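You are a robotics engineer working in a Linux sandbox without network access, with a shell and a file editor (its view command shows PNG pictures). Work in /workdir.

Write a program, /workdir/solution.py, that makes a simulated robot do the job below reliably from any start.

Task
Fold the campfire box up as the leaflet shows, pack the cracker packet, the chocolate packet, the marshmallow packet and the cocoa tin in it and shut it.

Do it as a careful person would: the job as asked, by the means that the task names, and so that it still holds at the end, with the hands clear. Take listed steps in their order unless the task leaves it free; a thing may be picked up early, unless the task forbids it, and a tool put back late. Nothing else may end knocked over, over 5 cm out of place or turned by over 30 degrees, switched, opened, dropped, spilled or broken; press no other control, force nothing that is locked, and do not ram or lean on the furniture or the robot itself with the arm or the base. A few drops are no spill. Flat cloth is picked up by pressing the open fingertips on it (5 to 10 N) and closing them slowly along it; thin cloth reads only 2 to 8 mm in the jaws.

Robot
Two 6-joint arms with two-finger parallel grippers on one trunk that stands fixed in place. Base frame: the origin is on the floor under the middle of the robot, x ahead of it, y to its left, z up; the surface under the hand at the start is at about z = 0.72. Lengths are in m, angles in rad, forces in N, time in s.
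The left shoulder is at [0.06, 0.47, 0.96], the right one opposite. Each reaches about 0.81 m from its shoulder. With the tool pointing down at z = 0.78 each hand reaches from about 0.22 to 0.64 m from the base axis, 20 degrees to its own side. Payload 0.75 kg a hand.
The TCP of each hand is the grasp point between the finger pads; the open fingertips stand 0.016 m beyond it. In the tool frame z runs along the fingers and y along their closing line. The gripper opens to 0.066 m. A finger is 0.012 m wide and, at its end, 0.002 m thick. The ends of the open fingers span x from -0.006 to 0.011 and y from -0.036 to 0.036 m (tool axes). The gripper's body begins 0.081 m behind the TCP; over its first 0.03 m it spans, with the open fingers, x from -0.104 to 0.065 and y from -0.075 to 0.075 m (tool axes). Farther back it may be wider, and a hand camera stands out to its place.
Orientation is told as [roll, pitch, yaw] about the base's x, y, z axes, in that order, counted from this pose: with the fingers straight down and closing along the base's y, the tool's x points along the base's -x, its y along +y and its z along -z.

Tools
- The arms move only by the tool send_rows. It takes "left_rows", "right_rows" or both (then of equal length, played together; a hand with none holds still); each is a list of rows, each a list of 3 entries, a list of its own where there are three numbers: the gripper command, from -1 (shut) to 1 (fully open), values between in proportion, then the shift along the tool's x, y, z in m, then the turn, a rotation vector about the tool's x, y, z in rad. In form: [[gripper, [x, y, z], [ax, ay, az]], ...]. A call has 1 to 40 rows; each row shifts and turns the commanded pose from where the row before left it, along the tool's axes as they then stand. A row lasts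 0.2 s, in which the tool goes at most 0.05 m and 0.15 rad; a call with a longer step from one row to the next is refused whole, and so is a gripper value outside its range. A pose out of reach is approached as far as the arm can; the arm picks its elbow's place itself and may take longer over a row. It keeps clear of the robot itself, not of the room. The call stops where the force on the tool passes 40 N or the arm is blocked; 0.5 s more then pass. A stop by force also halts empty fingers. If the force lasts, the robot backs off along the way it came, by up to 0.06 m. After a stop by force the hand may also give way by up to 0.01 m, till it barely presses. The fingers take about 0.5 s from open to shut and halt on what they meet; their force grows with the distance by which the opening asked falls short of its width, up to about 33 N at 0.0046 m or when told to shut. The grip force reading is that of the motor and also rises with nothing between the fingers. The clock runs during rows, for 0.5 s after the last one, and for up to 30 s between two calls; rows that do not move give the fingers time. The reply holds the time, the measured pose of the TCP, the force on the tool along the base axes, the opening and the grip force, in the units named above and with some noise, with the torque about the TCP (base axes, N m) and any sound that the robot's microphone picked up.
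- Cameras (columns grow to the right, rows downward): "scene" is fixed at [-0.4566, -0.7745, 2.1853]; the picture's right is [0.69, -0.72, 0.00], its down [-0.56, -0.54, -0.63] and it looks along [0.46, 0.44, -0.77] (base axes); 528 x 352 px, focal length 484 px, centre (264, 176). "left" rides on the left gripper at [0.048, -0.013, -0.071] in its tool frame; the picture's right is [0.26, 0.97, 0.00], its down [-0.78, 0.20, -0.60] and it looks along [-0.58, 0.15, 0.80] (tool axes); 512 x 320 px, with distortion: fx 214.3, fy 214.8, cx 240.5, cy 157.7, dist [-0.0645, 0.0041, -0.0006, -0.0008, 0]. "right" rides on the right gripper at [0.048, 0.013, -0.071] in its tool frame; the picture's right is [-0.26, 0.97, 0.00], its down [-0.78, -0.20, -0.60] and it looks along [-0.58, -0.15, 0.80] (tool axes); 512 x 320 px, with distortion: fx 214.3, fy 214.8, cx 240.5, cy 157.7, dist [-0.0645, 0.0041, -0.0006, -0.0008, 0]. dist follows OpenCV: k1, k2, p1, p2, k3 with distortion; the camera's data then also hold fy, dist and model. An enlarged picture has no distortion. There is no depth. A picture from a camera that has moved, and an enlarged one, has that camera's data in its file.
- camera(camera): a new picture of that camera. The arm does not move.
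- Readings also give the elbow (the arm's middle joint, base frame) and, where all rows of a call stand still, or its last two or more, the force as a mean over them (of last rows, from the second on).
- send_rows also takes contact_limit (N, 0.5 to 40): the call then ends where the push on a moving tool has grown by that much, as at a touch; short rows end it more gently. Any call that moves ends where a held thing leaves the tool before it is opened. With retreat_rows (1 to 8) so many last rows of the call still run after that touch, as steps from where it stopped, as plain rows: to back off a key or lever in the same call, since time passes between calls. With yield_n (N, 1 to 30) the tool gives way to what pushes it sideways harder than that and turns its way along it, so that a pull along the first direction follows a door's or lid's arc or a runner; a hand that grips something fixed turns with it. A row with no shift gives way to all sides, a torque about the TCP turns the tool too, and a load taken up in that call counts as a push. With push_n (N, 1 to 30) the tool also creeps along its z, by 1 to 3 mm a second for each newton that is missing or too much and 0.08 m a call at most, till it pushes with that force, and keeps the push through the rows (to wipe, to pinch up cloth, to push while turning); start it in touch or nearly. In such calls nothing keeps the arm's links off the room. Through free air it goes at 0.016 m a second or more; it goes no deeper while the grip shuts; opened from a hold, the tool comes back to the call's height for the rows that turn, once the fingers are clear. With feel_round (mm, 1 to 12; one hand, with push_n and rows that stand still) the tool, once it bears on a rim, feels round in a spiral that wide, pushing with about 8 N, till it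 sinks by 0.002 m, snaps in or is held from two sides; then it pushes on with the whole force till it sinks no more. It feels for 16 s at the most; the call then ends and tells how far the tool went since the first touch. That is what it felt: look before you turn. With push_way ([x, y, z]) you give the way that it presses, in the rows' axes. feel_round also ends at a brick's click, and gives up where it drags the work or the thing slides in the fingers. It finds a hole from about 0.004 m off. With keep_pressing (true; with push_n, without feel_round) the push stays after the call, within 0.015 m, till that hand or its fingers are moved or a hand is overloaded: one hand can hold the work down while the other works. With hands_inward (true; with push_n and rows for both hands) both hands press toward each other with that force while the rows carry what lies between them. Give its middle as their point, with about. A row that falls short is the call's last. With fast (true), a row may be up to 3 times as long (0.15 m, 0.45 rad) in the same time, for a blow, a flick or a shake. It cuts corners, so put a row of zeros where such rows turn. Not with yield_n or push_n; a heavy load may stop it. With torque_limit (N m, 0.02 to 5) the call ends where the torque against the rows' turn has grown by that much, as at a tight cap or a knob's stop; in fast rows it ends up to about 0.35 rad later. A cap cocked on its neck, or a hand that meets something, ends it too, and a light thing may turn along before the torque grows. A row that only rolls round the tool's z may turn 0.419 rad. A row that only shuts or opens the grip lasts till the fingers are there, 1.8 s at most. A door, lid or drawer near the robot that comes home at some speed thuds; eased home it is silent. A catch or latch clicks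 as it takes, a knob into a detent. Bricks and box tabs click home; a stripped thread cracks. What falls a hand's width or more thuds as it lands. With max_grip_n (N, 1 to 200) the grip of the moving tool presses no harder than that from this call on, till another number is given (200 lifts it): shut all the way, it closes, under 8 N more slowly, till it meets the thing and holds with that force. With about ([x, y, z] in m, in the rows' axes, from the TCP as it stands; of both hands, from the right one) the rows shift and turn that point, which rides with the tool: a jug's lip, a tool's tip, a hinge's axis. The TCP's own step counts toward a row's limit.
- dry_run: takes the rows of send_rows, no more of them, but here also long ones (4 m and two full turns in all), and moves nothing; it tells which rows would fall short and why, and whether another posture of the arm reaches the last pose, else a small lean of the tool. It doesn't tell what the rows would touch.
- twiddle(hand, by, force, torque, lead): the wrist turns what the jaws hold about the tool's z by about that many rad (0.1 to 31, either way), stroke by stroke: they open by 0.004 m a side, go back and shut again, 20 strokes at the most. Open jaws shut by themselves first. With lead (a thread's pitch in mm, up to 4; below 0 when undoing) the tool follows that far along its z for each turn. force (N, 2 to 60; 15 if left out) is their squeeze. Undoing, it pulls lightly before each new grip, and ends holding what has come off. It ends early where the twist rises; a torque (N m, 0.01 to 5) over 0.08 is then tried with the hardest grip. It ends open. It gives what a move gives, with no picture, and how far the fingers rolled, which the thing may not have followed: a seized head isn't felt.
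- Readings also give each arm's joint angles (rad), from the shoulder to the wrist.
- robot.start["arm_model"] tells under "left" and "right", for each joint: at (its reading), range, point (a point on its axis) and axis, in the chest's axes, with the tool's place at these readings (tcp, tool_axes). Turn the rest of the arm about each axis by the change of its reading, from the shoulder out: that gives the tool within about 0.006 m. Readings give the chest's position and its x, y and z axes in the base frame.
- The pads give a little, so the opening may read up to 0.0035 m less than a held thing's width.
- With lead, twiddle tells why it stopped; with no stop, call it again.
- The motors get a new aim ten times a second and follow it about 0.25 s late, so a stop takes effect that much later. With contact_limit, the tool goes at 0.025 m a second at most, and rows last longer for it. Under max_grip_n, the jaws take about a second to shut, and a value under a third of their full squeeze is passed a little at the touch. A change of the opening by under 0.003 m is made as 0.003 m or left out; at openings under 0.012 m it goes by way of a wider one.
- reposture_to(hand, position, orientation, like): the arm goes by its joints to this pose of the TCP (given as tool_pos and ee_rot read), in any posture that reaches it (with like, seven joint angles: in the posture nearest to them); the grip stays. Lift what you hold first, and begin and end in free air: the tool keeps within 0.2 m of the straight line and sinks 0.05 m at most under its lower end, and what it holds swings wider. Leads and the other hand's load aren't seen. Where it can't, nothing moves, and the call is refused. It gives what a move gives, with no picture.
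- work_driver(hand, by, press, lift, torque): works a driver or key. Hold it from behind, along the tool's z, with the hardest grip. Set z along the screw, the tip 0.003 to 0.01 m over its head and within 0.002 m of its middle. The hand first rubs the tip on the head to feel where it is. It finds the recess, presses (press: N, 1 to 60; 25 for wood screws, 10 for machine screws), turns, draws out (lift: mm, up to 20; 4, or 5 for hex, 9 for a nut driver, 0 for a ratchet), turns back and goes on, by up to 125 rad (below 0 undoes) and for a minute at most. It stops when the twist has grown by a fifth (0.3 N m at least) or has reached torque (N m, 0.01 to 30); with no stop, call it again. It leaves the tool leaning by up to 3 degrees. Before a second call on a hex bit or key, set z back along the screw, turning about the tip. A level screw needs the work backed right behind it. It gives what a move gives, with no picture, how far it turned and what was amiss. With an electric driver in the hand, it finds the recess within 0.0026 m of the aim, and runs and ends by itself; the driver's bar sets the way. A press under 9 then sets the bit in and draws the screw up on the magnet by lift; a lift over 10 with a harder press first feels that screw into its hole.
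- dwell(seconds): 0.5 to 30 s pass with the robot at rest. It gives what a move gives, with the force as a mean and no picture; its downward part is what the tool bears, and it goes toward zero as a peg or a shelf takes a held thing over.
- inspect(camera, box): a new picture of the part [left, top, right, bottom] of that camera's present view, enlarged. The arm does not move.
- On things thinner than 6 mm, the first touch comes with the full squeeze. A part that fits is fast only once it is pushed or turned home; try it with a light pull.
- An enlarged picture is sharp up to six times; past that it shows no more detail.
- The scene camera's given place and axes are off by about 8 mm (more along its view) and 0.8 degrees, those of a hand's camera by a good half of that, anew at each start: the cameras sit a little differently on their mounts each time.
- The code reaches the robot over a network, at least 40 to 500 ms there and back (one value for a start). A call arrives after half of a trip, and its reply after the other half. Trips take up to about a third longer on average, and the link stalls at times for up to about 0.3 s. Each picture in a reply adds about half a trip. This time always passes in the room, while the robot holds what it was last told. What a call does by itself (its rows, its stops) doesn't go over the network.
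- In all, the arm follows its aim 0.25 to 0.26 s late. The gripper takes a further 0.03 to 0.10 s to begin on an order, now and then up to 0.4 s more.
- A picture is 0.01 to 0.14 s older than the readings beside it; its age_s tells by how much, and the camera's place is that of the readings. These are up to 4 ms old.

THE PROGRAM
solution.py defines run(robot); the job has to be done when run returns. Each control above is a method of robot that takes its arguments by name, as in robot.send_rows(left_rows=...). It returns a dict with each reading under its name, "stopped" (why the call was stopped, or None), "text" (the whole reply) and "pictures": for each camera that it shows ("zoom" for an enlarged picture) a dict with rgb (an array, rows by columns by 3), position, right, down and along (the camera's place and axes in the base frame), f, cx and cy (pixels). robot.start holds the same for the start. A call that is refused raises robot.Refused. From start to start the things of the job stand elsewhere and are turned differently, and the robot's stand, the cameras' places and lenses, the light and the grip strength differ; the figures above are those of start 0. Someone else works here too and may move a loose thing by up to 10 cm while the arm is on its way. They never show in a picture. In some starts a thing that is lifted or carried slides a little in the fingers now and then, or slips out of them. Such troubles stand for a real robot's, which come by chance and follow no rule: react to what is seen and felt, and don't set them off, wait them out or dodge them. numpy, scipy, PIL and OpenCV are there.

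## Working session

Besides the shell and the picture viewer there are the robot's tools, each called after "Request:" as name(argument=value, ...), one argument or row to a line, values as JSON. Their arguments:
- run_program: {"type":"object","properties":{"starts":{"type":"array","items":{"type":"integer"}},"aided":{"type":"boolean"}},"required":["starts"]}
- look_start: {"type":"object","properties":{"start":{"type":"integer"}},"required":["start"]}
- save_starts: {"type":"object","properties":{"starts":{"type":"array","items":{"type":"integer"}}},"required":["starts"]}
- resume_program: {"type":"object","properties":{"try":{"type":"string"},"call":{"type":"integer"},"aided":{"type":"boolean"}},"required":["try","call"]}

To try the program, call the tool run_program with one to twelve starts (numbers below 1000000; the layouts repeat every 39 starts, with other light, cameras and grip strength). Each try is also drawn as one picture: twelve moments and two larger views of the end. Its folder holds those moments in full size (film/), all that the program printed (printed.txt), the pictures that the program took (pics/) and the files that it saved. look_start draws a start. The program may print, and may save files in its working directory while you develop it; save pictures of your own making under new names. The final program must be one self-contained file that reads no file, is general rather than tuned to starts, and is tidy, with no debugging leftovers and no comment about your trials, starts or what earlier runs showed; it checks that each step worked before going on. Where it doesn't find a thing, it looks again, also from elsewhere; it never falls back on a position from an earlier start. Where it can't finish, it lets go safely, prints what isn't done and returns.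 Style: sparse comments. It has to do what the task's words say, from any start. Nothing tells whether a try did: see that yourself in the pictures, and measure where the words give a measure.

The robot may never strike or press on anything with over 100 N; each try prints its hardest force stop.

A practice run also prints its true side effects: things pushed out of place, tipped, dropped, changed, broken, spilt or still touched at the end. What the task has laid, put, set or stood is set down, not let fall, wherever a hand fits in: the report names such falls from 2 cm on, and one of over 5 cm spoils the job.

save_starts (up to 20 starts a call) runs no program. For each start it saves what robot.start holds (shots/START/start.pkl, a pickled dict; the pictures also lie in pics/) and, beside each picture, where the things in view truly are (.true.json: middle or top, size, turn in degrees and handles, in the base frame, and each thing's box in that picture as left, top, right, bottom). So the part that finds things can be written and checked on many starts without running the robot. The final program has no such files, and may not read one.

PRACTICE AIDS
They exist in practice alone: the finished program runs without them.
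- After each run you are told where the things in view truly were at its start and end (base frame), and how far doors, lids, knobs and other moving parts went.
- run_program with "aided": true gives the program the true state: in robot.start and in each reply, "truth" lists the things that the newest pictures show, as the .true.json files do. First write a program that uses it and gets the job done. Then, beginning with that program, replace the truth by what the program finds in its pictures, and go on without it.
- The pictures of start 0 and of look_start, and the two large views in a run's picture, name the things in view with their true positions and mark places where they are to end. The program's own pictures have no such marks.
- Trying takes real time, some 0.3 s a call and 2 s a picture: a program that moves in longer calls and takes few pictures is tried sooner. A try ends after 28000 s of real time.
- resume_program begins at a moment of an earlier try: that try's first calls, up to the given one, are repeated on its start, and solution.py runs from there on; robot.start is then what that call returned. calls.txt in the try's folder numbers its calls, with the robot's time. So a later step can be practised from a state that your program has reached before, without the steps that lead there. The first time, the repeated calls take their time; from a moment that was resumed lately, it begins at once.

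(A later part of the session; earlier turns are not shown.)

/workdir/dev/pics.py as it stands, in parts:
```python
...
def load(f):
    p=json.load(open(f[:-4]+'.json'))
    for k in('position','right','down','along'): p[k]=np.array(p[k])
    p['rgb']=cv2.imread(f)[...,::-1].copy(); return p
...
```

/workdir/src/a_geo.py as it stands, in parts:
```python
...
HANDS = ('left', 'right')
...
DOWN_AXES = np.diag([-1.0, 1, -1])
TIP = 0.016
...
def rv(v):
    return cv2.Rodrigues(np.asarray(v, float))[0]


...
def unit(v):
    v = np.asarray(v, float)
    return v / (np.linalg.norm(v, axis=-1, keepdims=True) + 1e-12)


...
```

```bash
cd /workdir; cat dev/lib3.py dev/lib4.py dev/lib5.py dev/lib6.py dev/pics.py dev/mont.py solution.py; cat /tmp/ff.py
```

```text
from lib2 import *
def margin(A,poses):
    """Least room to the joint limits, the wrist singularity and the robot's platform over poses (P,R,opening)."""
    m=1
    for P,R,o in poses:
        q=A.K.ik(P,R); q[1]+=0.04; X=hand_points(o)@R.T+P; low=X[X[:,2]<0.84]
        m=min(m,(q-LO).min(),(HI-q).min(),q[4]-0.25,10*(low[:,0].min()-0.176) if len(low) else 1)
    return m
def jmove(g,h,P,R,grip=None,clear=0.13):
    """Up, over by the joints, and down."""
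    A=g.arm[h]; p,Q=A.tip(A.aim); pts=[]
    def top(p,Q):
        for back in (0,0.03,0.06,0.1):
            d=unit([*(A.K.S-p)[:2],0]); u=np.array([p[0],p[1],max(p[2],0.72+clear)])+d*back
            if margin(A,[(u,Q,0.066)])>0.05: break
        return u
    a,b=top(p,Q),top(P,R); qa,qb=A.K.ik(a,Q),A.K.ik(b,R); n=int(np.abs(qb-qa).max()/0.07)+2
    pts=[(a,Q)]+[(*A.K.fk(qa+(qb-qa)*k/n),grip) for k in range(1,n+1)]+[(P,R)]
    g.go(**{h:pts},v=0.04,w=0.13)
class Lever:
    def __init__(s,g,h,hinge,n,L):
        s.g=g; s.h=h; s.A=A=g.arm[h]; s.N=N=g.B@np.array([*n,0.]); s.ax=np.cross(N,UP); s.H=g.W(*hinge,0); s.L=L; best=None
        for lean in (0,0.15,-0.15,0.3,-0.3,0.45,-0.45,0.6,-0.6):
            for sg in (1,-1):
                s.R0=frame(s.ax*lean-UP,x=s.ax*sg)
                m=margin(A,[(*s.pose(L-60,3,p),0.066) for p in (-9,0,12,25,37,46)]); sc=min(m,0.12)-0.05*abs(lean)-0.005*abs(A.K.ik(*s.pose(L-60,3,0))[5])
                if best is None or sc>best[0]: best=(sc,m,lean,s.R0)
        s.R0=best[3]; print('lean',best[2],'margin %.2f'%best[1])
    def pose(s,u,z,psi,D=66,about='A'):
        Q=rv(s.ax*np.radians(psi))
        return s.H+(s.N*u+UP*z)/1000+Q@s.N*D/2000*(1 if about=='A' else -1),Q@s.R0
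    def tips(s):
        A=s.A; p,R=A.tip(); e=R[:,1]*np.sign(R[:,1]@s.N); f=lambda q:np.array([(q-s.H)@s.N,(q-s.H)[2]])*1000
        return f(p-e*A.open/2),f(p+e*A.open/2),np.degrees(np.arctan2(e[2],e@s.N))
    def torque(s):
        A=s.A; return (A.T-np.cross(TIP*A.tip()[1][:,2],A.F))@s.ax
    def show(s,tag):
        g=s.g; A=s.A; a,b,psi=s.tips(); t=g.truth().get('box')
        print('%.0f'%g.r['clock'],tag,'A %.1f %.1f Bz %.1f psi %.1f o%.1f S%.0f'%(*a,b[1],psi,A.open*1000,g.r[s.h+'_finger_force']),'F %.0f %.0f %.0f T %.2f'%(A.F@s.N,A.F@s.ax,A.F[2],s.torque()),g.angles(),'b %.0f'%((t['centre']-g.c)@s.N*1000) if t else '')
    def go(s,*p,**k): s.g.go(**{s.h:list(p)},**k)
    def follow(s):
        s.ua,s.za=s.tips()[0]
    def at(s,psi,D=None,grip=None,F=None,dz=0):
        return (*s.pose(s.ua,s.za+dz,psi,s.A.open*1000 if D is None else D),grip,None if F is None else -UP*F)
    def seat(s,out=5):
        ub=s.L+out; psi=-8; pose=s.pose
        jmove(s.g,s.h,*pose(ub,25,psi,about='B'),1); s.g.robot.camera(camera=s.h)
        s.go(pose(ub,10,psi,about='B'),pose(ub,-2,psi,about='B'),v=0.004); zb=s.tips()[1][1]; s.show('down')
        s.go((*pose(ub,zb,psi,about='B'),None,-UP*18)); T=[s.torque()]; s.show('press')
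        while T[-1]>max(-0.5,max(T)-0.6) and psi<8:
            psi+=0.7; s.go(pose(ub,zb,psi,about='B')); T.append(s.torque())
        s.level=psi; s.psi=psi; s.follow(); s.z0=s.za
        s.go((None,None,-1),opt=dict(max_grip_n=12)); s.follow(); s.show('seated')
        return s.A.open*1000>s.L-3
    def roll(s,to,F=20,opt={},step=12):
        for p in np.linspace(s.psi,to,int(np.ceil(abs(to-s.psi)/step))+1)[1:]:
            s.go(s.at(p,F=F),w=0.06,opt=opt); s.psi=p; s.follow(); s.show(' roll')
            if s.A.open*1000<s.L-15 and to>40: break
    def release(s,back=3):
        D=s.A.open*1000; p=max(s.psi-15,s.level+3); q=s.level+back; s.za=s.z0+0.5*(s.za-s.z0)
        s.go(s.at(s.psi,F=10),s.at(p),*[s.at(p,d,d/33-1,6) for d in np.linspace(D,66,int((66-D)/5)+2)[1:]],s.at(q,66),s.at(q,66,F=0,dz=8),w=0.1); s.psi=q
    def squeeze(s,shift=-8):
        s.ua+=shift; s.za=s.z0
        s.go(s.at(s.psi,dz=8),s.at(s.psi),s.at(s.psi,F=20),v=0.005)
        D=66
        while D>6 and s.A.open*1000<D+2.5:
            ds=np.maximum(0,D-np.array([4,8,12])); D=ds[-1]
            s.go(*[s.at(s.psi,d,d/33-1) for d in ds],opt=dict(max_grip_n=18)); s.show('  cl')
        s.follow(); s.go(s.at(s.psi,grip=-1)); s.follow(); s.show('shut')
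from lib3 import *
def crease(a,k=0.8): return k*np.radians(min(a,0.4*a+7.2))
class Pusher:
    """One pad of a half-open gripper swings a panel about its hinge."""
    def __init__(s,g,h,hinge,n,L,lean,D=30,psi=0,k=0.8,z0=0,flip=False):
        s.g=g; s.h=h; s.A=g.arm[h]; s.N=N=g.B@np.array([*n,0.]); s.ax=np.cross(N,UP); s.H=g.W(*hinge,0); s.L=L; s.D=D; s.k=k; s.z0=z0
        t=s.ax*np.sign(s.ax@(s.H-s.A.K.S)); l=np.radians(lean)
        s.R=rv(s.ax*np.radians(psi))@frame(t*np.sin(l)-UP*np.cos(l),x=-t if flip else t); s.e=s.R[:,1]*np.sign(s.R[:,1]@N)
    def pose(s,u,z,F=(0,0)):
        return (s.H+(s.N*u+UP*(z+s.z0)-s.e*s.D/2)/1000,s.R,s.D/33-1,s.N*F[0]+UP*F[1])
    def uz(s,a,over=14):
        c,n=np.cos(np.radians(a)),np.sin(np.radians(a))
        if a<90: return s.L*c+1.5*n,max(1.5+s.L*n-1.5*c-over,1)
        r=s.L-over; return r*c+1.5*n,1.5+r*n-1.5*c
    def at(s,a,T=None):
        T=crease(a,s.k) if T is None else T; c,n=np.cos(np.radians(a)),np.sin(np.radians(a))
        F=(-min(T/s.L*1000/max(n,0.05),12),0) if a<90 else np.array([-n,c])*T/(s.L-(0 if a<100 else 10))*1000
        return s.pose(*s.uz(a),F)
    def tip(s):
        p,R=s.A.tip(); q=p+R[:,1]*np.sign(R[:,1]@s.N)*s.A.open/2-s.H
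        return q@s.N*1000,q[2]*1000-s.z0
    def txt(s): return '%s[%.1f %.1f] F[%.0f %.0f %.0f]'%(s.h[0],*s.tip(),s.A.F@s.N,s.A.F@s.ax,s.A.F[2])
def status(g,tag,*ps):
    b=g.truth().get('box')
    print('%.0f'%g.r['clock'],tag,*[p.txt() for p in ps],g.angles(),'box[%s] %.0f %.0f'%(' '.join('%.0f'%(x*1000) for x in g.B.T@(b['centre']-g.c)),b['yaw'],b['tilt']) if b else '','gap%.0f'%(g.mingap*1000) if g.mingap<0.03 else ''); g.mingap=1
def home(g,k): jmove(g,k,np.array([0.36,0.33 if k=='left' else -0.33,0.9]),frame([0,0,-1],x=[-1,0,0]))
def lift(g,h,dz=0.08):
    p,R=g.arm[h].tip(); g.go(**{h:[(p+UP*dz,R,None,np.zeros(3))]})
from lib4 import *
rad=np.radians
def cs(a): return np.cos(rad(a)),np.sin(rad(a))
def best_frame(A,cands,poses):
    """Of the (cost, R) candidates, the one with room for all poses(R)."""
    sc=[min(margin(A,poses(R)),0.1)-c for c,R in cands]; k=int(np.argmax(sc))
    if sc[k]+cands[k][0]<0.03: print('  tight',A.name,'%.2f'%(sc[k]+cands[k][0]))
    return cands[k][1]
class Hold:
    def __init__(s,g,h,xy,away,lean=27,z=3):
        s.g=g; s.h=h; s.A=A=g.arm[h]; s.P=g.W(*xy,z); t=unit(g.B@np.array([*away,0.]))
        s.R=best_frame(A,[(0.003*abs(l-lean)+0.01*(sg<0),frame(-t*np.sin(rad(l))-UP*np.cos(rad(l)),x=t*sg)) for l in (lean-8,lean,lean+8,lean+15) for sg in (1,-1) if sg<0 or l<45],lambda R:[(s.P,R,0)])
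    def press(s,N=22):
        g=s.g; jmove(g,s.h,s.P+UP*0.02,s.R,-1); z=0.004
        while True:
            g.go(**{s.h:[(s.P+UP*z,s.R)]},v=0.005)
            if s.A.tip()[0][2]-s.P[2]-z>0.0015 or z<-0.012: break
            z-=0.003
        s.P=s.P+UP*z; s.N=N-6
        for k in range(3):
            g.go(**{s.h:[s.at()]}); e=N-s.A.F[2]
            if abs(e)<2.5: break
            s.N+=e
        g.show('hold %.0f'%s.N,[s.h]); return s
    def at(s,F=np.zeros(3)): return (s.P,s.R,None,-UP*s.N-0.55*F*[1,1,0])
    def off(s): s.g.go(**{s.h:[(s.P,s.R,None,np.zeros(3)),(s.P+UP*0.07,s.R)]})
class Fold:
    def __init__(s,g,h,hinge,n,L,away,lean=20):
        s.g=g; s.h=h; s.A=A=g.arm[h]; s.N=N=g.B@np.array([*n,0.]); s.ax=np.cross(N,UP); s.H=g.W(*hinge,0); s.L=L; s.hold=None
        t=s.ax*np.sign(s.ax@g.B@np.array([*away,0.]))
        def poses(R):
            s.R0=R; return [(*s.pose(u,z,p,D)[:2],D/1000) for u,z,p,D in ((L+12,0,-7,66),(L,30,0,66),(-30,15,0,30))]
        s.R0=best_frame(A,[(0.003*abs(l-lean)+0.01*(sg<0),frame(-t*np.sin(rad(l))-UP*np.cos(rad(l)),x=t*sg)) for l in (lean-10,lean,lean+8,lean+15) for sg in (1,-1)],poses)
    def pose(s,u,z,psi=0,D=66,F=(0,0)):
        Q=rv(s.ax*rad(psi))
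        return (s.H+(s.N*u+UP*z-Q@s.N*D/2)/1000,Q@s.R0,D/33-1,s.N*F[0]+UP*F[1])
    def tip(s):
        p,R=s.A.tip(); q=p+R[:,1]*np.sign(R[:,1]@s.N)*s.A.open/2-s.H
        return np.array([q@s.N,q[2]])*1000
    def txt(s): return '%s[%.1f %.1f] F[%.0f %.0f %.0f]'%(s.h[0],*s.tip(),s.A.F@s.N,s.A.F@s.ax,s.A.F[2])
    def go(s,*pts,v=0.005,tag=None):
        path=s.A.line(pts,v); s.g.play({s.h:path,s.hold.h:[(*s.hold.at(p[3])[:2],-1,s.hold.at(p[3])[3]) for p in path]})
        if tag: status(s.g,tag,s)
    def find(s):
        L=s.L; jmove(s.g,s.h,*s.pose(L+12,22,-7)[:3]); s.g.robot.camera(camera=s.h); z=8
        while True:
            s.go(s.pose(L+12,z,-7))
            if s.tip()[1]-z>1.5 or z<-10: break
            z-=3
        s.H=s.H+UP*(z+1)/1000; status(s.g,'down %.0f'%z,s)
    def crease(s,P=14,top=38):
        L=s.L; s.go(s.pose(L+12,0,-7),s.pose(L,0,-7,F=(-4,0)),s.pose(L,0,-7,F=(-10,0)),tag='edge')
        s.H=s.H+s.N*(s.tip()[0]-L)/1000
        arc=lambda a:(lambda c,n:s.pose(L*c,L*n+1,-7+a/3,F=(-P*c-4*n*(a>0),-P*n+4*c*(a>0))))(*cs(a))
        s.go(arc(0),tag='load')
        for a in (12,25,top): s.go(arc(a-8),arc(a-4),arc(a),tag=f'lift{a}')
        c,n=cs(top); s.go(s.pose(L*c+4,L*n-4,0),s.pose(L+8,12,-3),s.pose(L+8,2,-3),tag='rest')
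    def push(s,top,press):
        L=s.L; s.go(s.pose(L-2,2,-3,F=(-7,0)),tag='again')
        if s.tip()[0]<L-14: return False
        def edge(a,F,D=66): c,n=cs(a); return s.pose(L*c+1.5*n,max(2,L*n-8-a/15),0,D,(-F,0))
        s.go(edge(20,7),edge(30,7),edge(40,6),tag='a40')
        s.go(edge(50,5,54),edge(60,4,42),edge(75,4,30),edge(90,4,30),tag='a90')
        r=L-13; T=3; du=0
        def face(a,F,dz=0): c,n=cs(a); return s.pose(r*c+1.5*n+du,1.5+r*n-1.5*c+dz,0,30,(-F*n,F*c))
        for a in range(105,top+1,15):
            s.go(face(a-7,T),face(a,T),tag=f'a{a}'); du=np.clip(du+0.7*(r*cs(a)[0]+1.5*cs(a)[1]-s.tip()[0]),-15,15)
        p=face(top,T); s.go((*p[:3],-UP*press),tag='press')
        s.go(*[face(a,0) for a in range(top,85,-15)],face(70,0),s.pose(30,70,0,30),tag='REST'); return True
    def run(s,hold,top,press):
        s.hold=hold; s.find()
        for k in range(2):
            s.crease()
            if s.push(top,press): return
            s.go(s.pose(s.L,15,-7),s.pose(s.L+12,15,-7),s.pose(s.L+12,0,-7))
        raise RuntimeError('fold')
def ear(g,h,sx,sy,side=80,top=165):
    A=g.arm[h]; c,n=cs(side); z=28; H=g.W(sx*(91.5+z*c/n),sy*83.3,z); r=42
    ex,ey=g.B[:,0]*sx,g.B[:,1]*sy
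    def at(a,R,m=5): c,n=cs(a); return (H+(ey*(r*c+m*n)+ex*(-r*n+m*c))/1000,R)
    t=unit((A.K.S-H)*[1,1,0])
    R=best_frame(A,[(0.003*l,frame(-t*np.sin(rad(l))-UP*np.cos(rad(l)),x=rz(k*np.pi/2)@ey)) for l in (0,10,20) for k in range(4)],lambda R:[(*at(a,R,15),0) for a in (0,90,160)])
    jmove(g,h,*at(0,R,18),-1); g.robot.camera(camera=h)
    for a0,a1 in ((0,45),(60,90),(105,135),(150,top)):
        g.go(**{h:[at(a,R) for a in range(a0,a1+1,15)]},v=0.008); g.show(f'ear{a1}',[h])
    g.go(**{h:[at(a,R) for a in range(top-15,59,-15)]},v=0.012); lift(g,h); g.show('REST',[h])
def look(g,P=(0,0,0)):
    g.zoom(g.W(*P),0.25); g.take(g.robot.dwell(seconds=0.5)); g.boxframe()
def resume(g):
    for h in HANDS: lift(g,h,0.05); g.repost(h,np.array([0.36,0.33 if h=='left' else -0.33,0.9]),frame([0,0,-1],x=[-1,0,0]))
    g.zoom([0.4,0,0.72],0.25); g.take(g.robot.dwell(seconds=0.5)); g.boxframe()
from lib5 import *
class Lev:
    def __init__(s,g,h,hinge,n,L):
        s.g=g; s.h=h; s.A=A=g.arm[h]; s.N=N=g.B@np.array([*n,0.]); s.ax=np.cross(N,UP); s.H=g.W(*hinge,0); s.L=L; s.ff=0; s.drag=0
        def poses(R):
            s.R0=R; return [(*s.pose(L+10,0,-7,62,'B')[:2],0.066)]+[(*s.pose(-12,3,p,D)[:2],D/1000) for p,D in ((0,62),(15,62),(30,62),(46,62),(20,3),(48,3))]
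        s.R0=best_frame(A,[(0.002*abs(l)+0.004*abs(A.K.ik(s.H,R)[5]),R) for l in (0,8,-8,16,-16,24,-24,32,-32) for sg in (1,-1) for R in [frame(s.ax*np.sin(rad(l))-UP*np.cos(rad(l)),x=s.ax*sg)]],poses)
        s.lean=np.degrees(np.arcsin(s.R0[:,2]@s.ax))
    def pose(s,u,z,psi,D,about='A',grip=None):
        Q=rv(s.ax*rad(psi))
        return s.H+(s.N*u+UP*z+Q@s.N*D/2*(1 if about=='A' else -1))/1000,Q@s.R0,D/33-1 if grip is None else grip,-UP*s.ff-s.N*s.drag
    tips=Lever.tips; torque=Lever.torque; show=Lever.show
    def go(s,*p,N=None,**k):
        s.g.go(**{s.h:list(p)},**k)
        if N: s.ff=float(np.clip(s.ff+0.6*(N-s.A.F[2]),4,36))
    def seat(s,N,S,push=6):
        L=s.L; D=min(64,L+15); psi=-7; B=lambda u,z:s.pose(u,z,psi,D,'B')
        jmove(s.g,s.h,*B(L+10,22)[:3]); s.g.robot.camera(camera=s.h); z=8
        while z>-10:
            s.go(B(L+10,z),v=0.005)
            if s.tips()[1][1]-z>1.2: break
            z-=2.5
        z=s.tips()[1][1]; s.ff=3; s.go(B(L-push,z),v=0.004); u=s.tips()[1][0]; s.show('aligned')
        s.ff=N*0.7
        for k in range(2): s.go(B(u,z),N=N)
        T=[s.torque()]
        while T[-1]>max(-0.5,max(T)-0.6) and psi<8:
            psi+=0.8; s.go(B(u,z),N=N); T.append(s.torque())
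        s.level=s.psi=psi; s.ua=u-D*cs(psi)[0]; s.za=z-D*cs(psi)[1]; s.show('level')
        s.go(s.pose(s.ua,s.za,psi,D,grip=-1),N=N,opt=dict(max_grip_n=S)); s.show('seated')
        s.ua=s.tips()[0][0]
        return s.A.open*1000>L+2
    def at(s,psi,D=None,grip=-1): return s.pose(s.ua,s.za,psi,s.A.open*1000 if D is None else D,grip=grip)
    def roll(s,to,N,step=12,least=0):
        for p in np.linspace(s.psi,to,int(np.ceil(abs(to-s.psi)/step))+1)[1:]:
            s.go(s.at(p),N=N,w=0.06); s.psi=p; s.show(' roll')
            if s.A.open*1000<least: return False
        return True
    def release(s,q):
        D=s.A.open*1000; p=max(s.psi-15,q); s.ff=min(s.ff,8); s.drag=0
        s.go(s.at(s.psi),s.at(p),*[s.at(p,d,None) for d in np.linspace(D,66,int((66-D)/5)+2)[1:]],s.at(q,66,None),w=0.1); s.psi=q; s.show('REST')
    def squeeze(s,N,to):
        s.ff=N*0.7; s.go(s.at(s.psi,66,None),N=N); D=66
        for k in range(12):
            o=s.A.open*1000; stuck=o>D+2.5
            if o<7 or stuck and s.psi>=to: break
            p=min(to,s.psi+10) if stuck else s.psi
            ds=np.maximum(0,o-np.array([3,6,9])*(0.5 if stuck else 1)); D=o-5 if stuck else ds[-1]
            s.go(*[s.at(s.psi+(p-s.psi)*(i+1)/3,d,-1 if stuck else None) for i,d in enumerate(ds)],N=N,opt=dict(max_grip_n=15)); s.psi=p; s.show('  cl')
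        return s.A.open<0.012
    def run(s,N=24,S=11,drag=4):
        print('== lean %.0f'%s.lean)
        if not s.seat(N,S): return False
        s.drag=drag; s.roll(s.level+44,N,least=s.L-8)
        for k in range(3):
            s.release(s.level+3)
            if s.squeeze(18,40): break
        else: return False
        s.go(s.at(s.psi),opt=dict(max_grip_n=200)); s.roll(s.level+46,10,20); s.release(5); return True
    def off(s):
        s.ff=0; s.drag=0; p,R=s.A.tip(); s.go((p,R,None,np.zeros(3)),(p+UP*0.07,R))
import json,glob,os,numpy as np,cv2
def rundir(n):
    if '_' in str(n): return '/workdir/runs/%03d_start%s'%(int(n.split('_')[0]),n.split('_')[1])
    runs=sorted(glob.glob('/workdir/runs/*'),key=lambda p:int(os.path.basename(p).split('_')[0]))
    return runs[-1] if n=='-' else [r for r in runs if int(os.path.basename(r).split('_')[0])==int(n)][0]
def load(f):
    p=json.load(open(f[:-4]+'.json'))
    for k in('position','right','down','along'): p[k]=np.array(p[k])
    p['rgb']=cv2.imread(f)[...,::-1].copy(); return p
def proj(p,P):
    P=np.asarray(P)-p['position']; d=P@p['along']; x=P@p['right']/d; y=P@p['down']/d
    if 'dist' in p:
        k1,k2,p1,p2,k3=p['dist']; r=x*x+y*y; s=1+k1*r+k2*r*r
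        x,y=x*s+2*p1*x*y+p2*(r+2*x*x),y*s+p1*(r+2*y*y)+2*p2*x*y
    return np.stack([x*p['f']+p['cx'],y*p.get('fy',p['f'])+p['cy']],-1)
def plane(p,o,a,b,ra,rb,res):
    A,B=np.meshgrid(np.arange(*ra,res),np.arange(*rb,res))
    uv=proj(p,o+A[...,None]*a+B[...,None]*b).astype('f4')
    return cv2.remap(p['rgb'],uv[...,0],uv[...,1],cv2.INTER_LINEAR)
def grid(im,ra,rb,res,step=0.01,lab=2):
    ov=im.copy()
    for k in range(int(np.ceil(ra[0]/step)),int(ra[1]/step)+1):
        c=int(round((k*step-ra[0])/res)); cv2.line(ov,(c,0),(c,im.shape[0]),(255,255,255),1)
        if k%lab==0: cv2.putText(im,'%d'%round(k*step*1000),(c-8,10),0,0.35,(255,255,0)); cv2.putText(ov,'%d'%round(k*step*1000),(c-8,10),0,0.35,(255,255,0))
    for k in range(int(np.ceil(rb[0]/step)),int(rb[1]/step)+1):
        c=int(round((k*step-rb[0])/res)); cv2.line(ov,(0,c),(im.shape[1],c),(255,255,255),1)
        if k%lab==0: cv2.putText(im,'%d'%round(k*step*1000),(0,c+4),0,0.35,(255,255,0)); cv2.putText(ov,'%d'%round(k*step*1000),(0,c+4),0,0.35,(255,255,0))
    return cv2.addWeighted(im,0.8,ov,0.2,0)
#!/usr/bin/env python3
import sys,glob,os
from PIL import Image, ImageDraw
a=sys.argv[1:]
runs=sorted(glob.glob('/workdir/runs/*'),key=lambda p:int(os.path.basename(p).split('_')[0]))
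d='/workdir/runs/%03d_start%s'%(int(a[0].split('_')[0]),a[0].split('_')[1]) if '_' in a[0] else runs[-1] if a[0]=='-' else [r for r in runs if int(os.path.basename(r).split('_')[0])==int(a[0])][0]
pat=a[1] if len(a)>1 else 'pics/*.png'
cols=int(a[2]) if len(a)>2 else 3
fs=[]
for p in pat.split(','): fs+=sorted(glob.glob(d+'/'+p))
fs=[f for f in fs if not os.path.basename(f).startswith('000_')]
if len(a)>3: fs=eval('fs['+a[3]+']')
sc=float(a[4]) if len(a)>4 else 1
ims=[Image.open(f).convert('RGB') for f in fs]
ims=[m.resize((int(m.width*sc),int(m.height*sc))) for m in ims]
w=max(m.width for m in ims);h=max(m.height for m in ims)
W=Image.new('RGB',(w*cols,h*((len(ims)+cols-1)//cols)))
for i,m in enumerate(ims):
    ImageDraw.Draw(m).text((3,3),os.path.basename(fs[i]),fill=(255,255,0))
    W.paste(m,(w*(i%cols),h*(i//cols)))
W.save('/tmp/m.png'); print(d,len(fs),W.size)
import sys,os; sys.path.insert(0,'/workdir/dev')
from lib6 import *
def run(robot):
    try: job(robot)
    except RuntimeError as e: print('ERR',e)
def job(robot):
    var=int(os.getcwd().split('start')[-1])//39
    g=Rig(robot); g.boxframe(); home(g,'right')
    ops=[('left',(-91.5,30),(-1,0),50),('right',(91.5,-55),(1,0),50)] if var==0 else [('left',(0,299.5),(0,1),42),('left',(87,235),(1,0),42),('left',(-87,235),(-1,0),42)]
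    for op in ops:
        V=Lev(g,*op); print(V.run()); V.off(); home(g,op[0]); look(g)
    g.save()
import sys; sys.path.insert(0,'/workdir/src')
from a_geo import *
import pickle
from scipy.optimize import least_squares
def project(p,X):
    x,y=X[...,0]/X[...,2],X[...,1]/X[...,2]; k1,k2,p1,p2,_=p['dist']; r=x*x+y*y; s=1+k1*r+k2*r*r
    return np.stack([(x*s+2*p1*x*y+p2*(r+2*x*x))*p['f']+p['cx'],(y*s+p1*(r+2*y*y)+2*p2*x*y)*p['fy']+p['cy']],-1)
D=[]
for s in range(39):
    st=pickle.load(open(f'/workdir/shots/{s}/start.pkl','rb'))
    for h in HANDS:
        p=st['pictures'][h]; R=Rotation.from_euler('xyz',st[h+'_ee_rot']).as_matrix()@DOWN_AXES; tip=np.array(st[h+'_tool_pos'])+TIP*R[:,2]
        Rc=np.stack([p['right'],p['down'],p['along']],1)
        D.append(dict(p=p,h=h,M=Rc.T@R,t=Rc.T@(tip-p['position'])*1000,o=st[h+'_opening']*500,V=np.log(cv2.GaussianBlur(p['rgb'].max(2).astype('f4'),(0,0),0.7)+25)))
print(D[0]['M'].round(3),D[0]['t'].round(1),D[1]['t'].round(1),np.std([d['t'] for d in D[::2]],0))
def segs(sh,d):
    out=[]
    for k,sg in enumerate((1,-1) if d['h']=='left' else (-1,1)):
        x1,x2,x3=sh[:3]; a,x4,y4=sh[3+3*k:6+3*k]; o=d['o']
        for A,B,n in (((x1,o,0),(x2,o,0),5),((x2,o,0),(x3,o,-25),8),((x1,o+a,0),(x4,o+y4,-25),8)):
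            f=np.linspace(0.15,0.85,n)[:,None]; P=(np.array(A)*(1-f)+np.array(B)*f)*[1,sg,1]
            out.append((P,np.tile(unit((np.array(B)-A)*[1,sg,1]),(n,1)),np.tile([0,sg*(o+4),-14],(n,1))))
    return [np.vstack(x) for x in zip(*out)]
def pix(d,P,m): return project(d['p'],(P@d['M'].T+d['t']-m[:3])@rv(m[3:]/100))
def samp(V,uv): return cv2.remap(V,uv[...,0].astype('f4'),uv[...,1].astype('f4'),cv2.INTER_LINEAR,borderMode=cv2.BORDER_REPLICATE)
def geom(d,sh,m):
    P,T,I=segs(sh,d); uv=pix(d,P,m); t=unit(pix(d,P+T,m)-uv); n=t[:,::-1]*[1,-1]; n*=np.sign(((uv-pix(d,I,m))*n).sum(1))[:,None]; return uv,n
sh=np.array([6,-6,-14,2,14,12,2,14,12.]); ms=np.zeros((len(D),6))
for it,rng in enumerate((6,5,4,3,3)):
    obs=[]
    for i,d in enumerate(D):
        uv,n=geom(d,sh,ms[i])
        if it==0:
            g=np.stack(np.meshgrid(np.arange(-24,25),np.arange(-24,25)),-1).reshape(-1,1,2)
            for k in (0,1):
                sl=slice(21*k,21*k+21); sc=(samp(d['V'],uv[sl]+g+3*n[sl])-samp(d['V'],uv[sl]+g-3*n[sl])).clip(-1,0.5).mean(1); uv[sl]+=g[sc.argmax()]
        ts=np.arange(-rng,rng+.01,0.25); pr=samp(np.exp(d['V']),uv[:,None]+ts[:,None]*n[:,None]); gr=pr[:,4:]-pr[:,:-4]; k=gr.argmax(1)
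        obs.append((uv+n*ts[k+2][:,None],n,gr.max(1)>8))
    res=lambda i,sh,m:((pix(D[i],segs(sh,D[i])[0],m)-obs[i][0])*obs[i][1]).sum(1)*obs[i][2]
    for r in range(2):
        for i in range(len(D)): ms[i]=least_squares(lambda m:np.r_[res(i,sh,m)/0.7,m/[4,4,4,.8,.8,.8]],ms[i],loss='soft_l1').x
        ms[::2]-=ms[::2].mean(0); ms[1::2]-=ms[1::2].mean(0)
        sh=least_squares(lambda s:np.concatenate([res(i,s,ms[i]) for i in range(len(D))]),sh,loss='soft_l1').x
    e=[np.sqrt((res(i,sh,ms[i])**2).mean()) for i in range(len(D))]
    print(sh.round(1),ms.std(0).round(2),np.round([np.median(e),np.max(e)],2))
print(np.abs(ms).max(0).round(1))
ims=[]
for i in (0,1,14,15,np.argmax(e),np.argsort(e)[-2]):
    d=D[i]; im=cv2.resize(d['p']['rgb'],None,fx=2,fy=2,interpolation=cv2.INTER_CUBIC)
    for u in pix(d,segs(sh,d)[0],ms[i]): cv2.circle(im,tuple((u*2+.5).round().astype(int).tolist()),1,(255,0,0),-1)
    ims.append(im[140:400,200:780])
cv2.imwrite('/tmp/m.png',np.vstack([np.hstack(ims[k:k+2]) for k in (0,2,4)])[...,::-1])
```

View /workdir/start0/pics/000_scene.png

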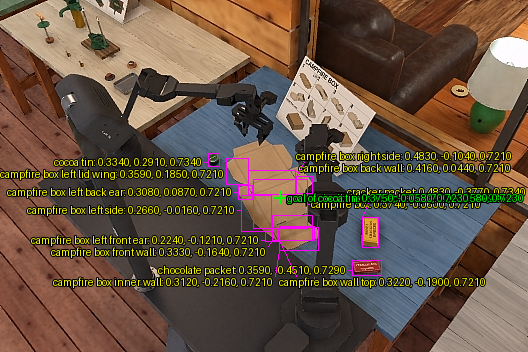

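View /workdir/start0/pics/000_left.png

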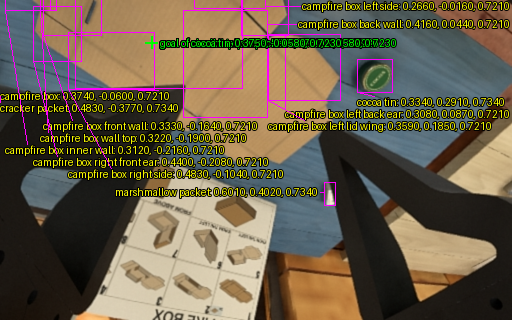

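```bash
cd /workdir; ls runs/011_start2/pics | head -80 | tr '\n' ' '; python3 dev/mont.py 11_2 'pics/*.png' 3 '0:12' 1; python3 - <<'E'
import pickle
d=pickle.load(open('/workdir/runs/011_start2/log.pkl','rb'))
print(type(d), d.keys() if isinstance(d,dict) else len(d))
L=d['log'] if isinstance(d,dict) else d
print(len(L)); print({k:(type(v)) for k,v in L[3].items()})
print([ (l.get('tag'),l.get('pic') is not None) for l in L])
E
```

```text
000_left.json 000_left.png 000_right.json 000_right.png 000_scene.json 000_scene.png 006_left.json 006_left.png 011_left.json 011_left.png 016_left.json 016_left.png 021_left.json 021_left.png 026_left.json 026_left.png 031_left.json 031_left.png 036_left.json 036_left.png 041_left.json 041_left.png 046_left.json 046_left.png 051_left.json 051_left.png 056_left.json 056_left.png 061_left.json 061_left.png 073_right.json 073_right.png 078_right.json 078_right.png 083_right.json 083_right.png 087_right.json 087_right.png 092_right.json 092_right.png 097_right.json 097_right.png 102_right.json 102_right.png 106_right.json 106_right.png 111_right.json 111_right.png 116_right.json 116_right.png 120_right.json 120_right.png 125_right.json 125_right.png /workdir/runs/011_start2 12 (1536, 1280)
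<class 'dict'> dict_keys(['start', 'log'])
102
{'tag': <class 'str'>, 'cmd': <class 'dict'>, 'r': <class 'dict'>, 'pic': <class 'dict'>}
[('left arrive', False), ('left small', False), ('left small', False), ('left pic', True), ('left arrive', False), ('left small', False), ('left small', False), ('left pic', True), ('left arrive', False), ('left small', False), ('left small', False), ('left pic', True), ('left arrive', False), ('left small', False), ('left small', False), ('left pic', True), ('left arrive', False), ('left small', False), ('left small', False), ('left pic', True), ('left arrive', False), ('left small', False), ('left small', False), ('left pic', True), ('left arrive', False), ('left small', False), ('left small', False), ('left pic', True), ('left arrive', False), ('left small', False), ('left small', False), ('left pic', True), ('left arrive', False), ('left small', False), ('left small', False), ('left pic', True), ('left arrive', False), ('left small', False), ('left small', False), ('left pic', True), ('left arrive', False), ('left small', False), ('left small', False), ('left pic', True), ('left arrive', False), ('left small', False), ('left small', False), ('left pic', True), ('left dwell', False), ('left dwell', False), ('left dwell', False), ('right arrive', False), ('right small', False), ('right small', False), ('right pic', True), ('right arrive', False), ('right small', False), ('right small', False), ('right pic', True), ('right arrive', False), ('right small', False), ('right small', False), ('right pic', True), ('right arrive', False), ('right small', False), ('right small', False), ('right pic', True), ('right arrive', False), ('right small', False), ('right small', False), ('right pic', True), ('right arrive', False), ('right small', False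), ('right small', False), ('right pic', True), ('right arrive', False), ('right small', False), ('right small', False), ('right pic', True), ('right arrive', False), ('right small', False), ('right small', False), ('right pic', True), ('right arrive', False), ('right small', False), ('right small', False), ('right pic', True), ('right arrive', False), ('right small', False), ('right small', False), ('right pic', True), ('right arrive', False), ('right small', False), ('right small', False), ('right pic', True), ('right arrive', False), ('right small', False), ('right small', False), ('right pic', True), ('right dwell', False), ('right dwell', False), ('right dwell', False)]
```

View /tmp/m.png

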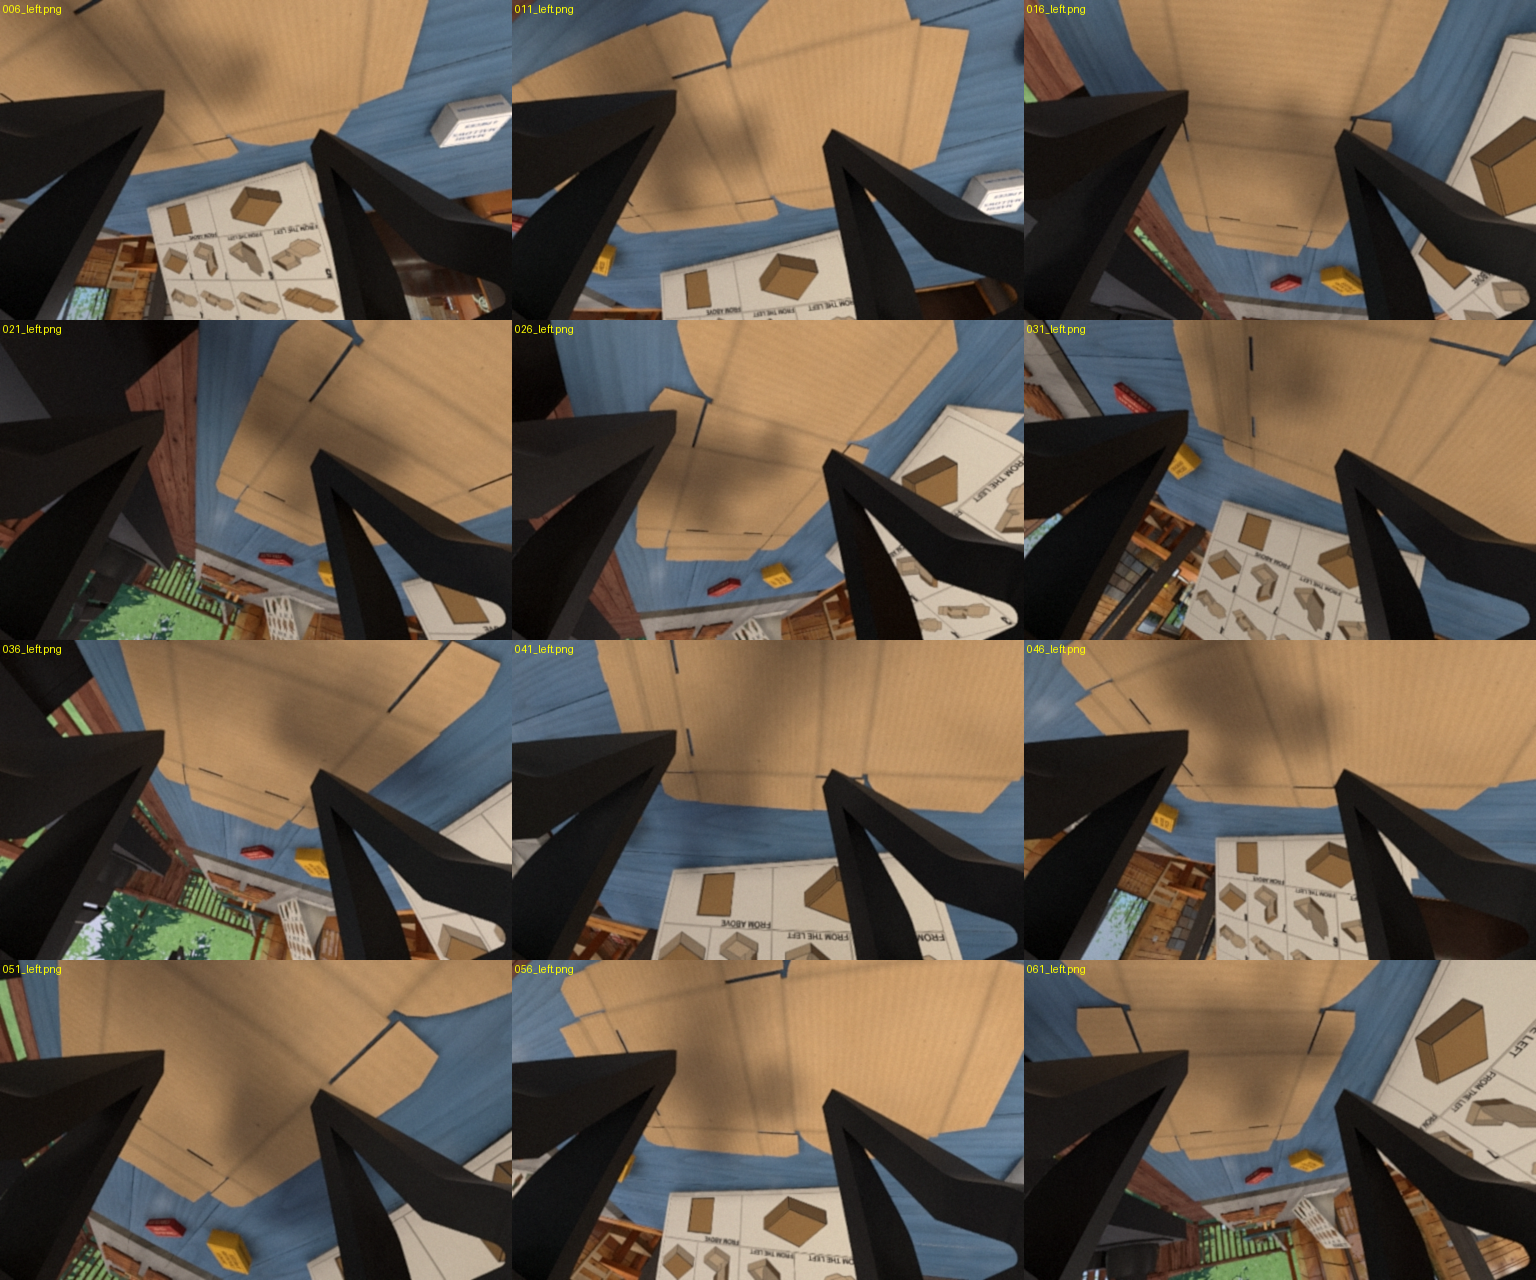

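```bash
cd /workdir; python3 - <<'E'
import cv2,numpy as np
a=cv2.imread('runs/011_start2/pics/056_left.png'); b=cv2.imread('runs/011_start2/pics/041_left.png')
out=[]
for im in (a,):
    g=(255*(im/255.)**0.55).astype('u1')
    out.append(cv2.resize(g[60:220,80:400],None,fx=4,fy=4,interpolation=cv2.INTER_CUBIC))
cv2.imwrite('/tmp/m.png',np.vstack(out))
E
```

```text
(no output)
```

View /tmp/m.png

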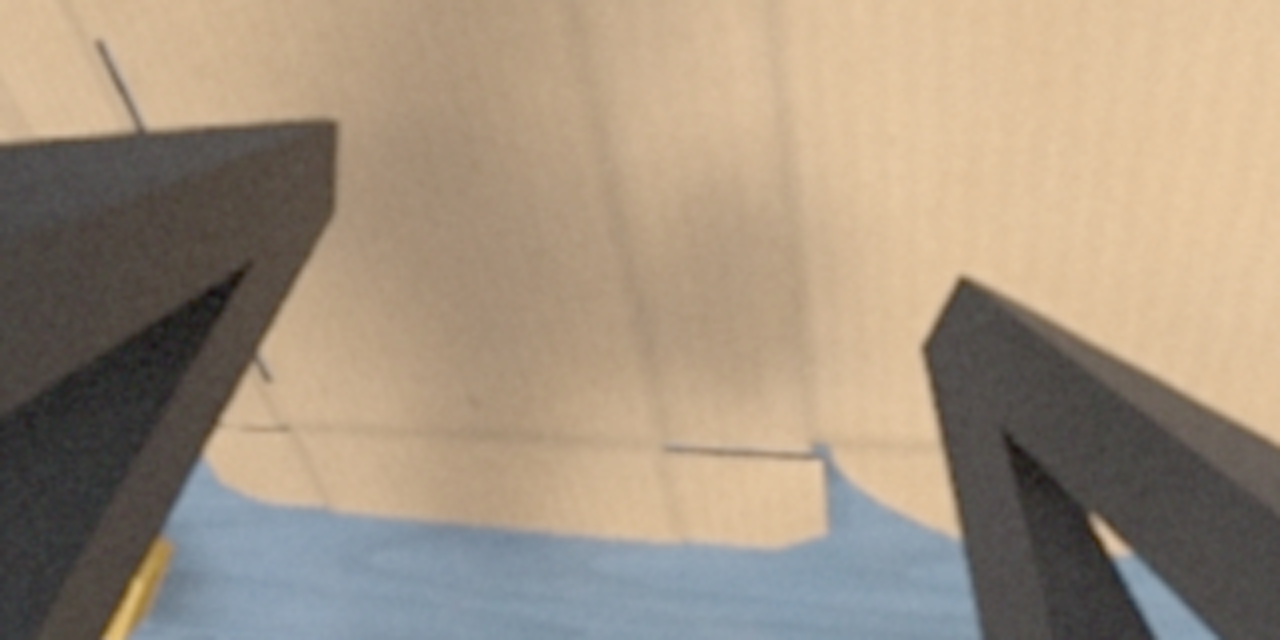

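```bash
cd /workdir; cat > /tmp/ff.py <<'E'
import sys; sys.path.insert(0,'/workdir/src')
from a_geo import *
import pickle
from scipy.optimize import least_squares
def project(p,X):
    x,y=X[...,0]/X[...,2],X[...,1]/X[...,2]; k1,k2,p1,p2,_=p['dist']; r=x*x+y*y; s=1+k1*r+k2*r*r
    return np.stack([(x*s+2*p1*x*y+p2*(r+2*x*x))*p['f']+p['cx'],(y*s+p1*(r+2*y*y)+2*p2*x*y)*p['fy']+p['cy']],-1)
def rel(st,p,h):
    R=Rotation.from_euler('xyz',st[h+'_ee_rot']).as_matrix()@DOWN_AXES; tip=np.array(st[h+'_tool_pos'])+TIP*R[:,2]
    Rc=np.stack([p['right'],p['down'],p['along']],1); return Rc.T@R,Rc.T@(tip-p['position'])*1000
import json,glob
NOM={}
for h in HANDS:
    o=[]
    for run in ('011_start2','011_start13'):
        L=[l for l in pickle.load(open(f'/workdir/runs/{run}/log.pkl','rb'))['log'] if l['tag']==h+' pic']
        o+=[rel(l['r'],{k:np.array(v) for k,v in l['pic'].items()},h) for l in L]
    M=np.mean([a for a,b in o],0); t=np.mean([b for a,b in o],0); NOM[h]=(M,t)
    print(h,M.round(4).tolist(),t.round(2),np.std([b for a,b in o],0).round(2),np.std([a for a,b in o],0).max().round(4),(-M.T@t).round(2))
D=[]
for s in range(39):
    st=pickle.load(open(f'/workdir/shots/{s}/start.pkl','rb'))
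    for h in HANDS:
        p=st['pictures'][h]
        D.append(dict(p=p,h=h,M=NOM[h][0],t=NOM[h][1],o=st[h+'_opening']*500,V=np.log(cv2.GaussianBlur(p['rgb'].max(2).astype('f4'),(0,0),0.7)+25)))
print(np.unique([d['o'] for d in D]))
def segs(sh,d):
    out=[]
    for k,sg in enumerate((1,-1) if d['h']=='left' else (-1,1)):
        x1,x2=sh[:2]; a,x4,y4,x3=sh[2+4*k:6+4*k]; o=d['o']
        for A,B,n in (((x1,o,0),(x2,o,0),5),((x2,o,0),(x3,o,-20),8),((x1,o+a,0),(x4,o+y4,-20),8)):
            f=np.linspace(0.2,0.8 if n==5 else 1,n)[:,None]; P=(np.array(A)*(1-f)+np.array(B)*f)*[1,sg,1]
            out.append((P,np.tile(unit((np.array(B)-A)*[1,sg,1]),(n,1)),np.tile([1,sg*(o+2),-8],(n,1))))
    return [np.vstack(x) for x in zip(*out)]
def pix(d,P,m): return project(d['p'],(P@d['M'].T+d['t']-m[:3])@rv(m[3:]/100))
def samp(V,uv): return cv2.remap(V,uv[...,0].astype('f4'),uv[...,1].astype('f4'),cv2.INTER_LINEAR,borderMode=cv2.BORDER_REPLICATE)
def geom(d,sh,m):
    P,T,I=segs(sh,d); uv=pix(d,P,m); t=unit(pix(d,P+T,m)-uv); n=t[:,::-1]*[1,-1]; n*=np.sign(((uv-pix(d,I,m))*n).sum(1))[:,None]; return uv,n
sh0=np.array([6.6,-2,0,14,9,-9,0,14,9,-9.]); sh=sh0.copy(); ms=np.zeros((len(D),6))
for it,rng in enumerate((7,6,5,4,3,3,3)):
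    obs=[]
    for i,d in enumerate(D):
        uv,n=geom(d,sh,ms[i])
        if it in(0,2):
            g=np.stack(np.meshgrid(np.arange(-24,25),np.arange(-24,25)),-1).reshape(-1,1,2)
            for k in (0,1):
                sl=slice(21*k,21*k+21); sc=(samp(d['V'],uv[sl]+g+3*n[sl])-samp(d['V'],uv[sl]+g-3*n[sl])).clip(-1,0.5).mean(1); uv[sl]+=g[sc.argmax()]
        ts=np.arange(-rng,rng+.01,0.25); pr=samp(np.exp(d['V']),uv[:,None]+ts[:,None]*n[:,None]); gr=pr[:,4:]-pr[:,:-4]; k=gr.argmax(1)
        obs.append((uv+n*ts[k+2][:,None],n,gr.max(1)>8))
    res=lambda i,sh,m:((pix(D[i],segs(sh,D[i])[0],m)-obs[i][0])*obs[i][1]).sum(1)*obs[i][2]
    for r in range(2):
        for i in range(len(D)): ms[i]=least_squares(lambda m:np.r_[res(i,sh,m)/0.4,m/[4,4,4,.8,.8,.8]],ms[i],loss='soft_l1').x
        ms[:,:]-=ms.mean(0)*np.array([0,0,0,1,1,1])
        mm=ms.copy(); mm[::2]-=mm[::2].mean(0); mm[1::2]-=mm[1::2].mean(0)
        sh=least_squares(lambda s:np.concatenate([res(i,s,mm[i]) for i in range(len(D))]+[(s-sh0)]),sh,loss='soft_l1').x
    e=[np.sqrt((res(i,sh,ms[i])**2).mean()) for i in range(len(D))]
    print(sh.round(1),ms.std(0).round(2),np.round([np.median(e),np.max(e)],2),ms[::2].mean(0)[:3].round(1),ms[1::2].mean(0)[:3].round(1))
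print(np.abs(ms).max(0).round(1))
ims=[]
for i in (0,1,14,15,np.argmax(e),np.argsort(e)[-2]):
    d=D[i]; im=cv2.resize(d['p']['rgb'],None,fx=2,fy=2,interpolation=cv2.INTER_CUBIC)
    for u in pix(d,segs(sh,d)[0],ms[i]): cv2.circle(im,tuple((u*2+.5).round().astype(int).tolist()),1,(255,0,0),-1)
    ims.append(im[140:400,200:780])
cv2.imwrite('/tmp/m.png',np.vstack([np.hstack(ims[k:k+2]) for k in (0,2,4)])[...,::-1])
E
python3 /tmp/ff.py
```

```text
left [[0.2557, 0.9668, -0.0001], [-0.7754, 0.205, -0.5972], [-0.5773, 0.1528, 0.8021]] [  0.82 -11.96  98.47] [0.43 0.52 0.4 ] 0.001 [ 47.36 -13.39 -86.12]
right [[-0.2564, 0.9666, 0.0003], [-0.7755, -0.2056, -0.5969], [-0.5769, -0.1533, 0.8023]] [  0.39 -11.71 100.05] [0.48 0.27 0.25] 0.0012 [ 48.74  12.56 -87.26]
[32.95 33.   33.05]
[ 7.8 -1.4 14.2  8.5 51.3 -7.1 10.3 13.  11.7  0. ] [2.65 2.6  4.62 0.68 2.3  0.72] [0.81 2.01] [-0.8  0.1 -1.1] [ 2.1 -0.3  0.4]
[ 7.6 -1.3 -4.  14.5 10.9 -7.3  7.2 13.2 10.6 -1.9] [2.3  2.09 4.85 0.79 1.9  1.41] [0.95 1.8 ] [-0.8  1.1 -1.6] [ 1.7  0.9 -0.2]
[ 8.9 -1.4 12.7 12.8 12.  -7.3  2.6 12.4 12.1 -2.1] [2.42 2.45 4.89 0.37 2.17 0.73] [0.86 1.38] [-1.   0.1 -1.3] [ 1.9 -0.1  0.1]
[ 8.2 -1.4  7.6 10.7 15.6 -7.3  4.  12.9 10.8 -2.2] [2.3  2.49 4.92 0.46 2.   1.02] [0.55 1.2 ] [-0.6  0.5 -1.6] [ 1.9  0.3 -0.1]
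[ 8.4 -1.4  3.6 10.1 19.5 -7.4  3.6 13.  10.7 -2.2] [2.22 2.42 4.88 0.47 1.99 0.91] [0.71 0.89] [-0.8  0.4 -1.5] [ 1.7  0.1 -0.1]
[ 8.5 -1.4  2.9  8.8 25.2 -7.3  3.4 13.  10.7 -2.2] [2.28 2.55 4.85 0.46 2.06 0.88] [0.67 1.04] [-0.9  0.4 -1.5] [ 1.9  0.  -0. ]
[ 8.6 -1.4  2.3  8.4 27.2 -7.3  3.  12.9 10.8 -2.2] [2.27 2.66 4.83 0.5  2.09 0.91] [0.66 1.03] [-1.   0.4 -1.4] [1.9 0.  0. ]
[ 6.   8.4 11.   1.3  4.9  2.1]
```

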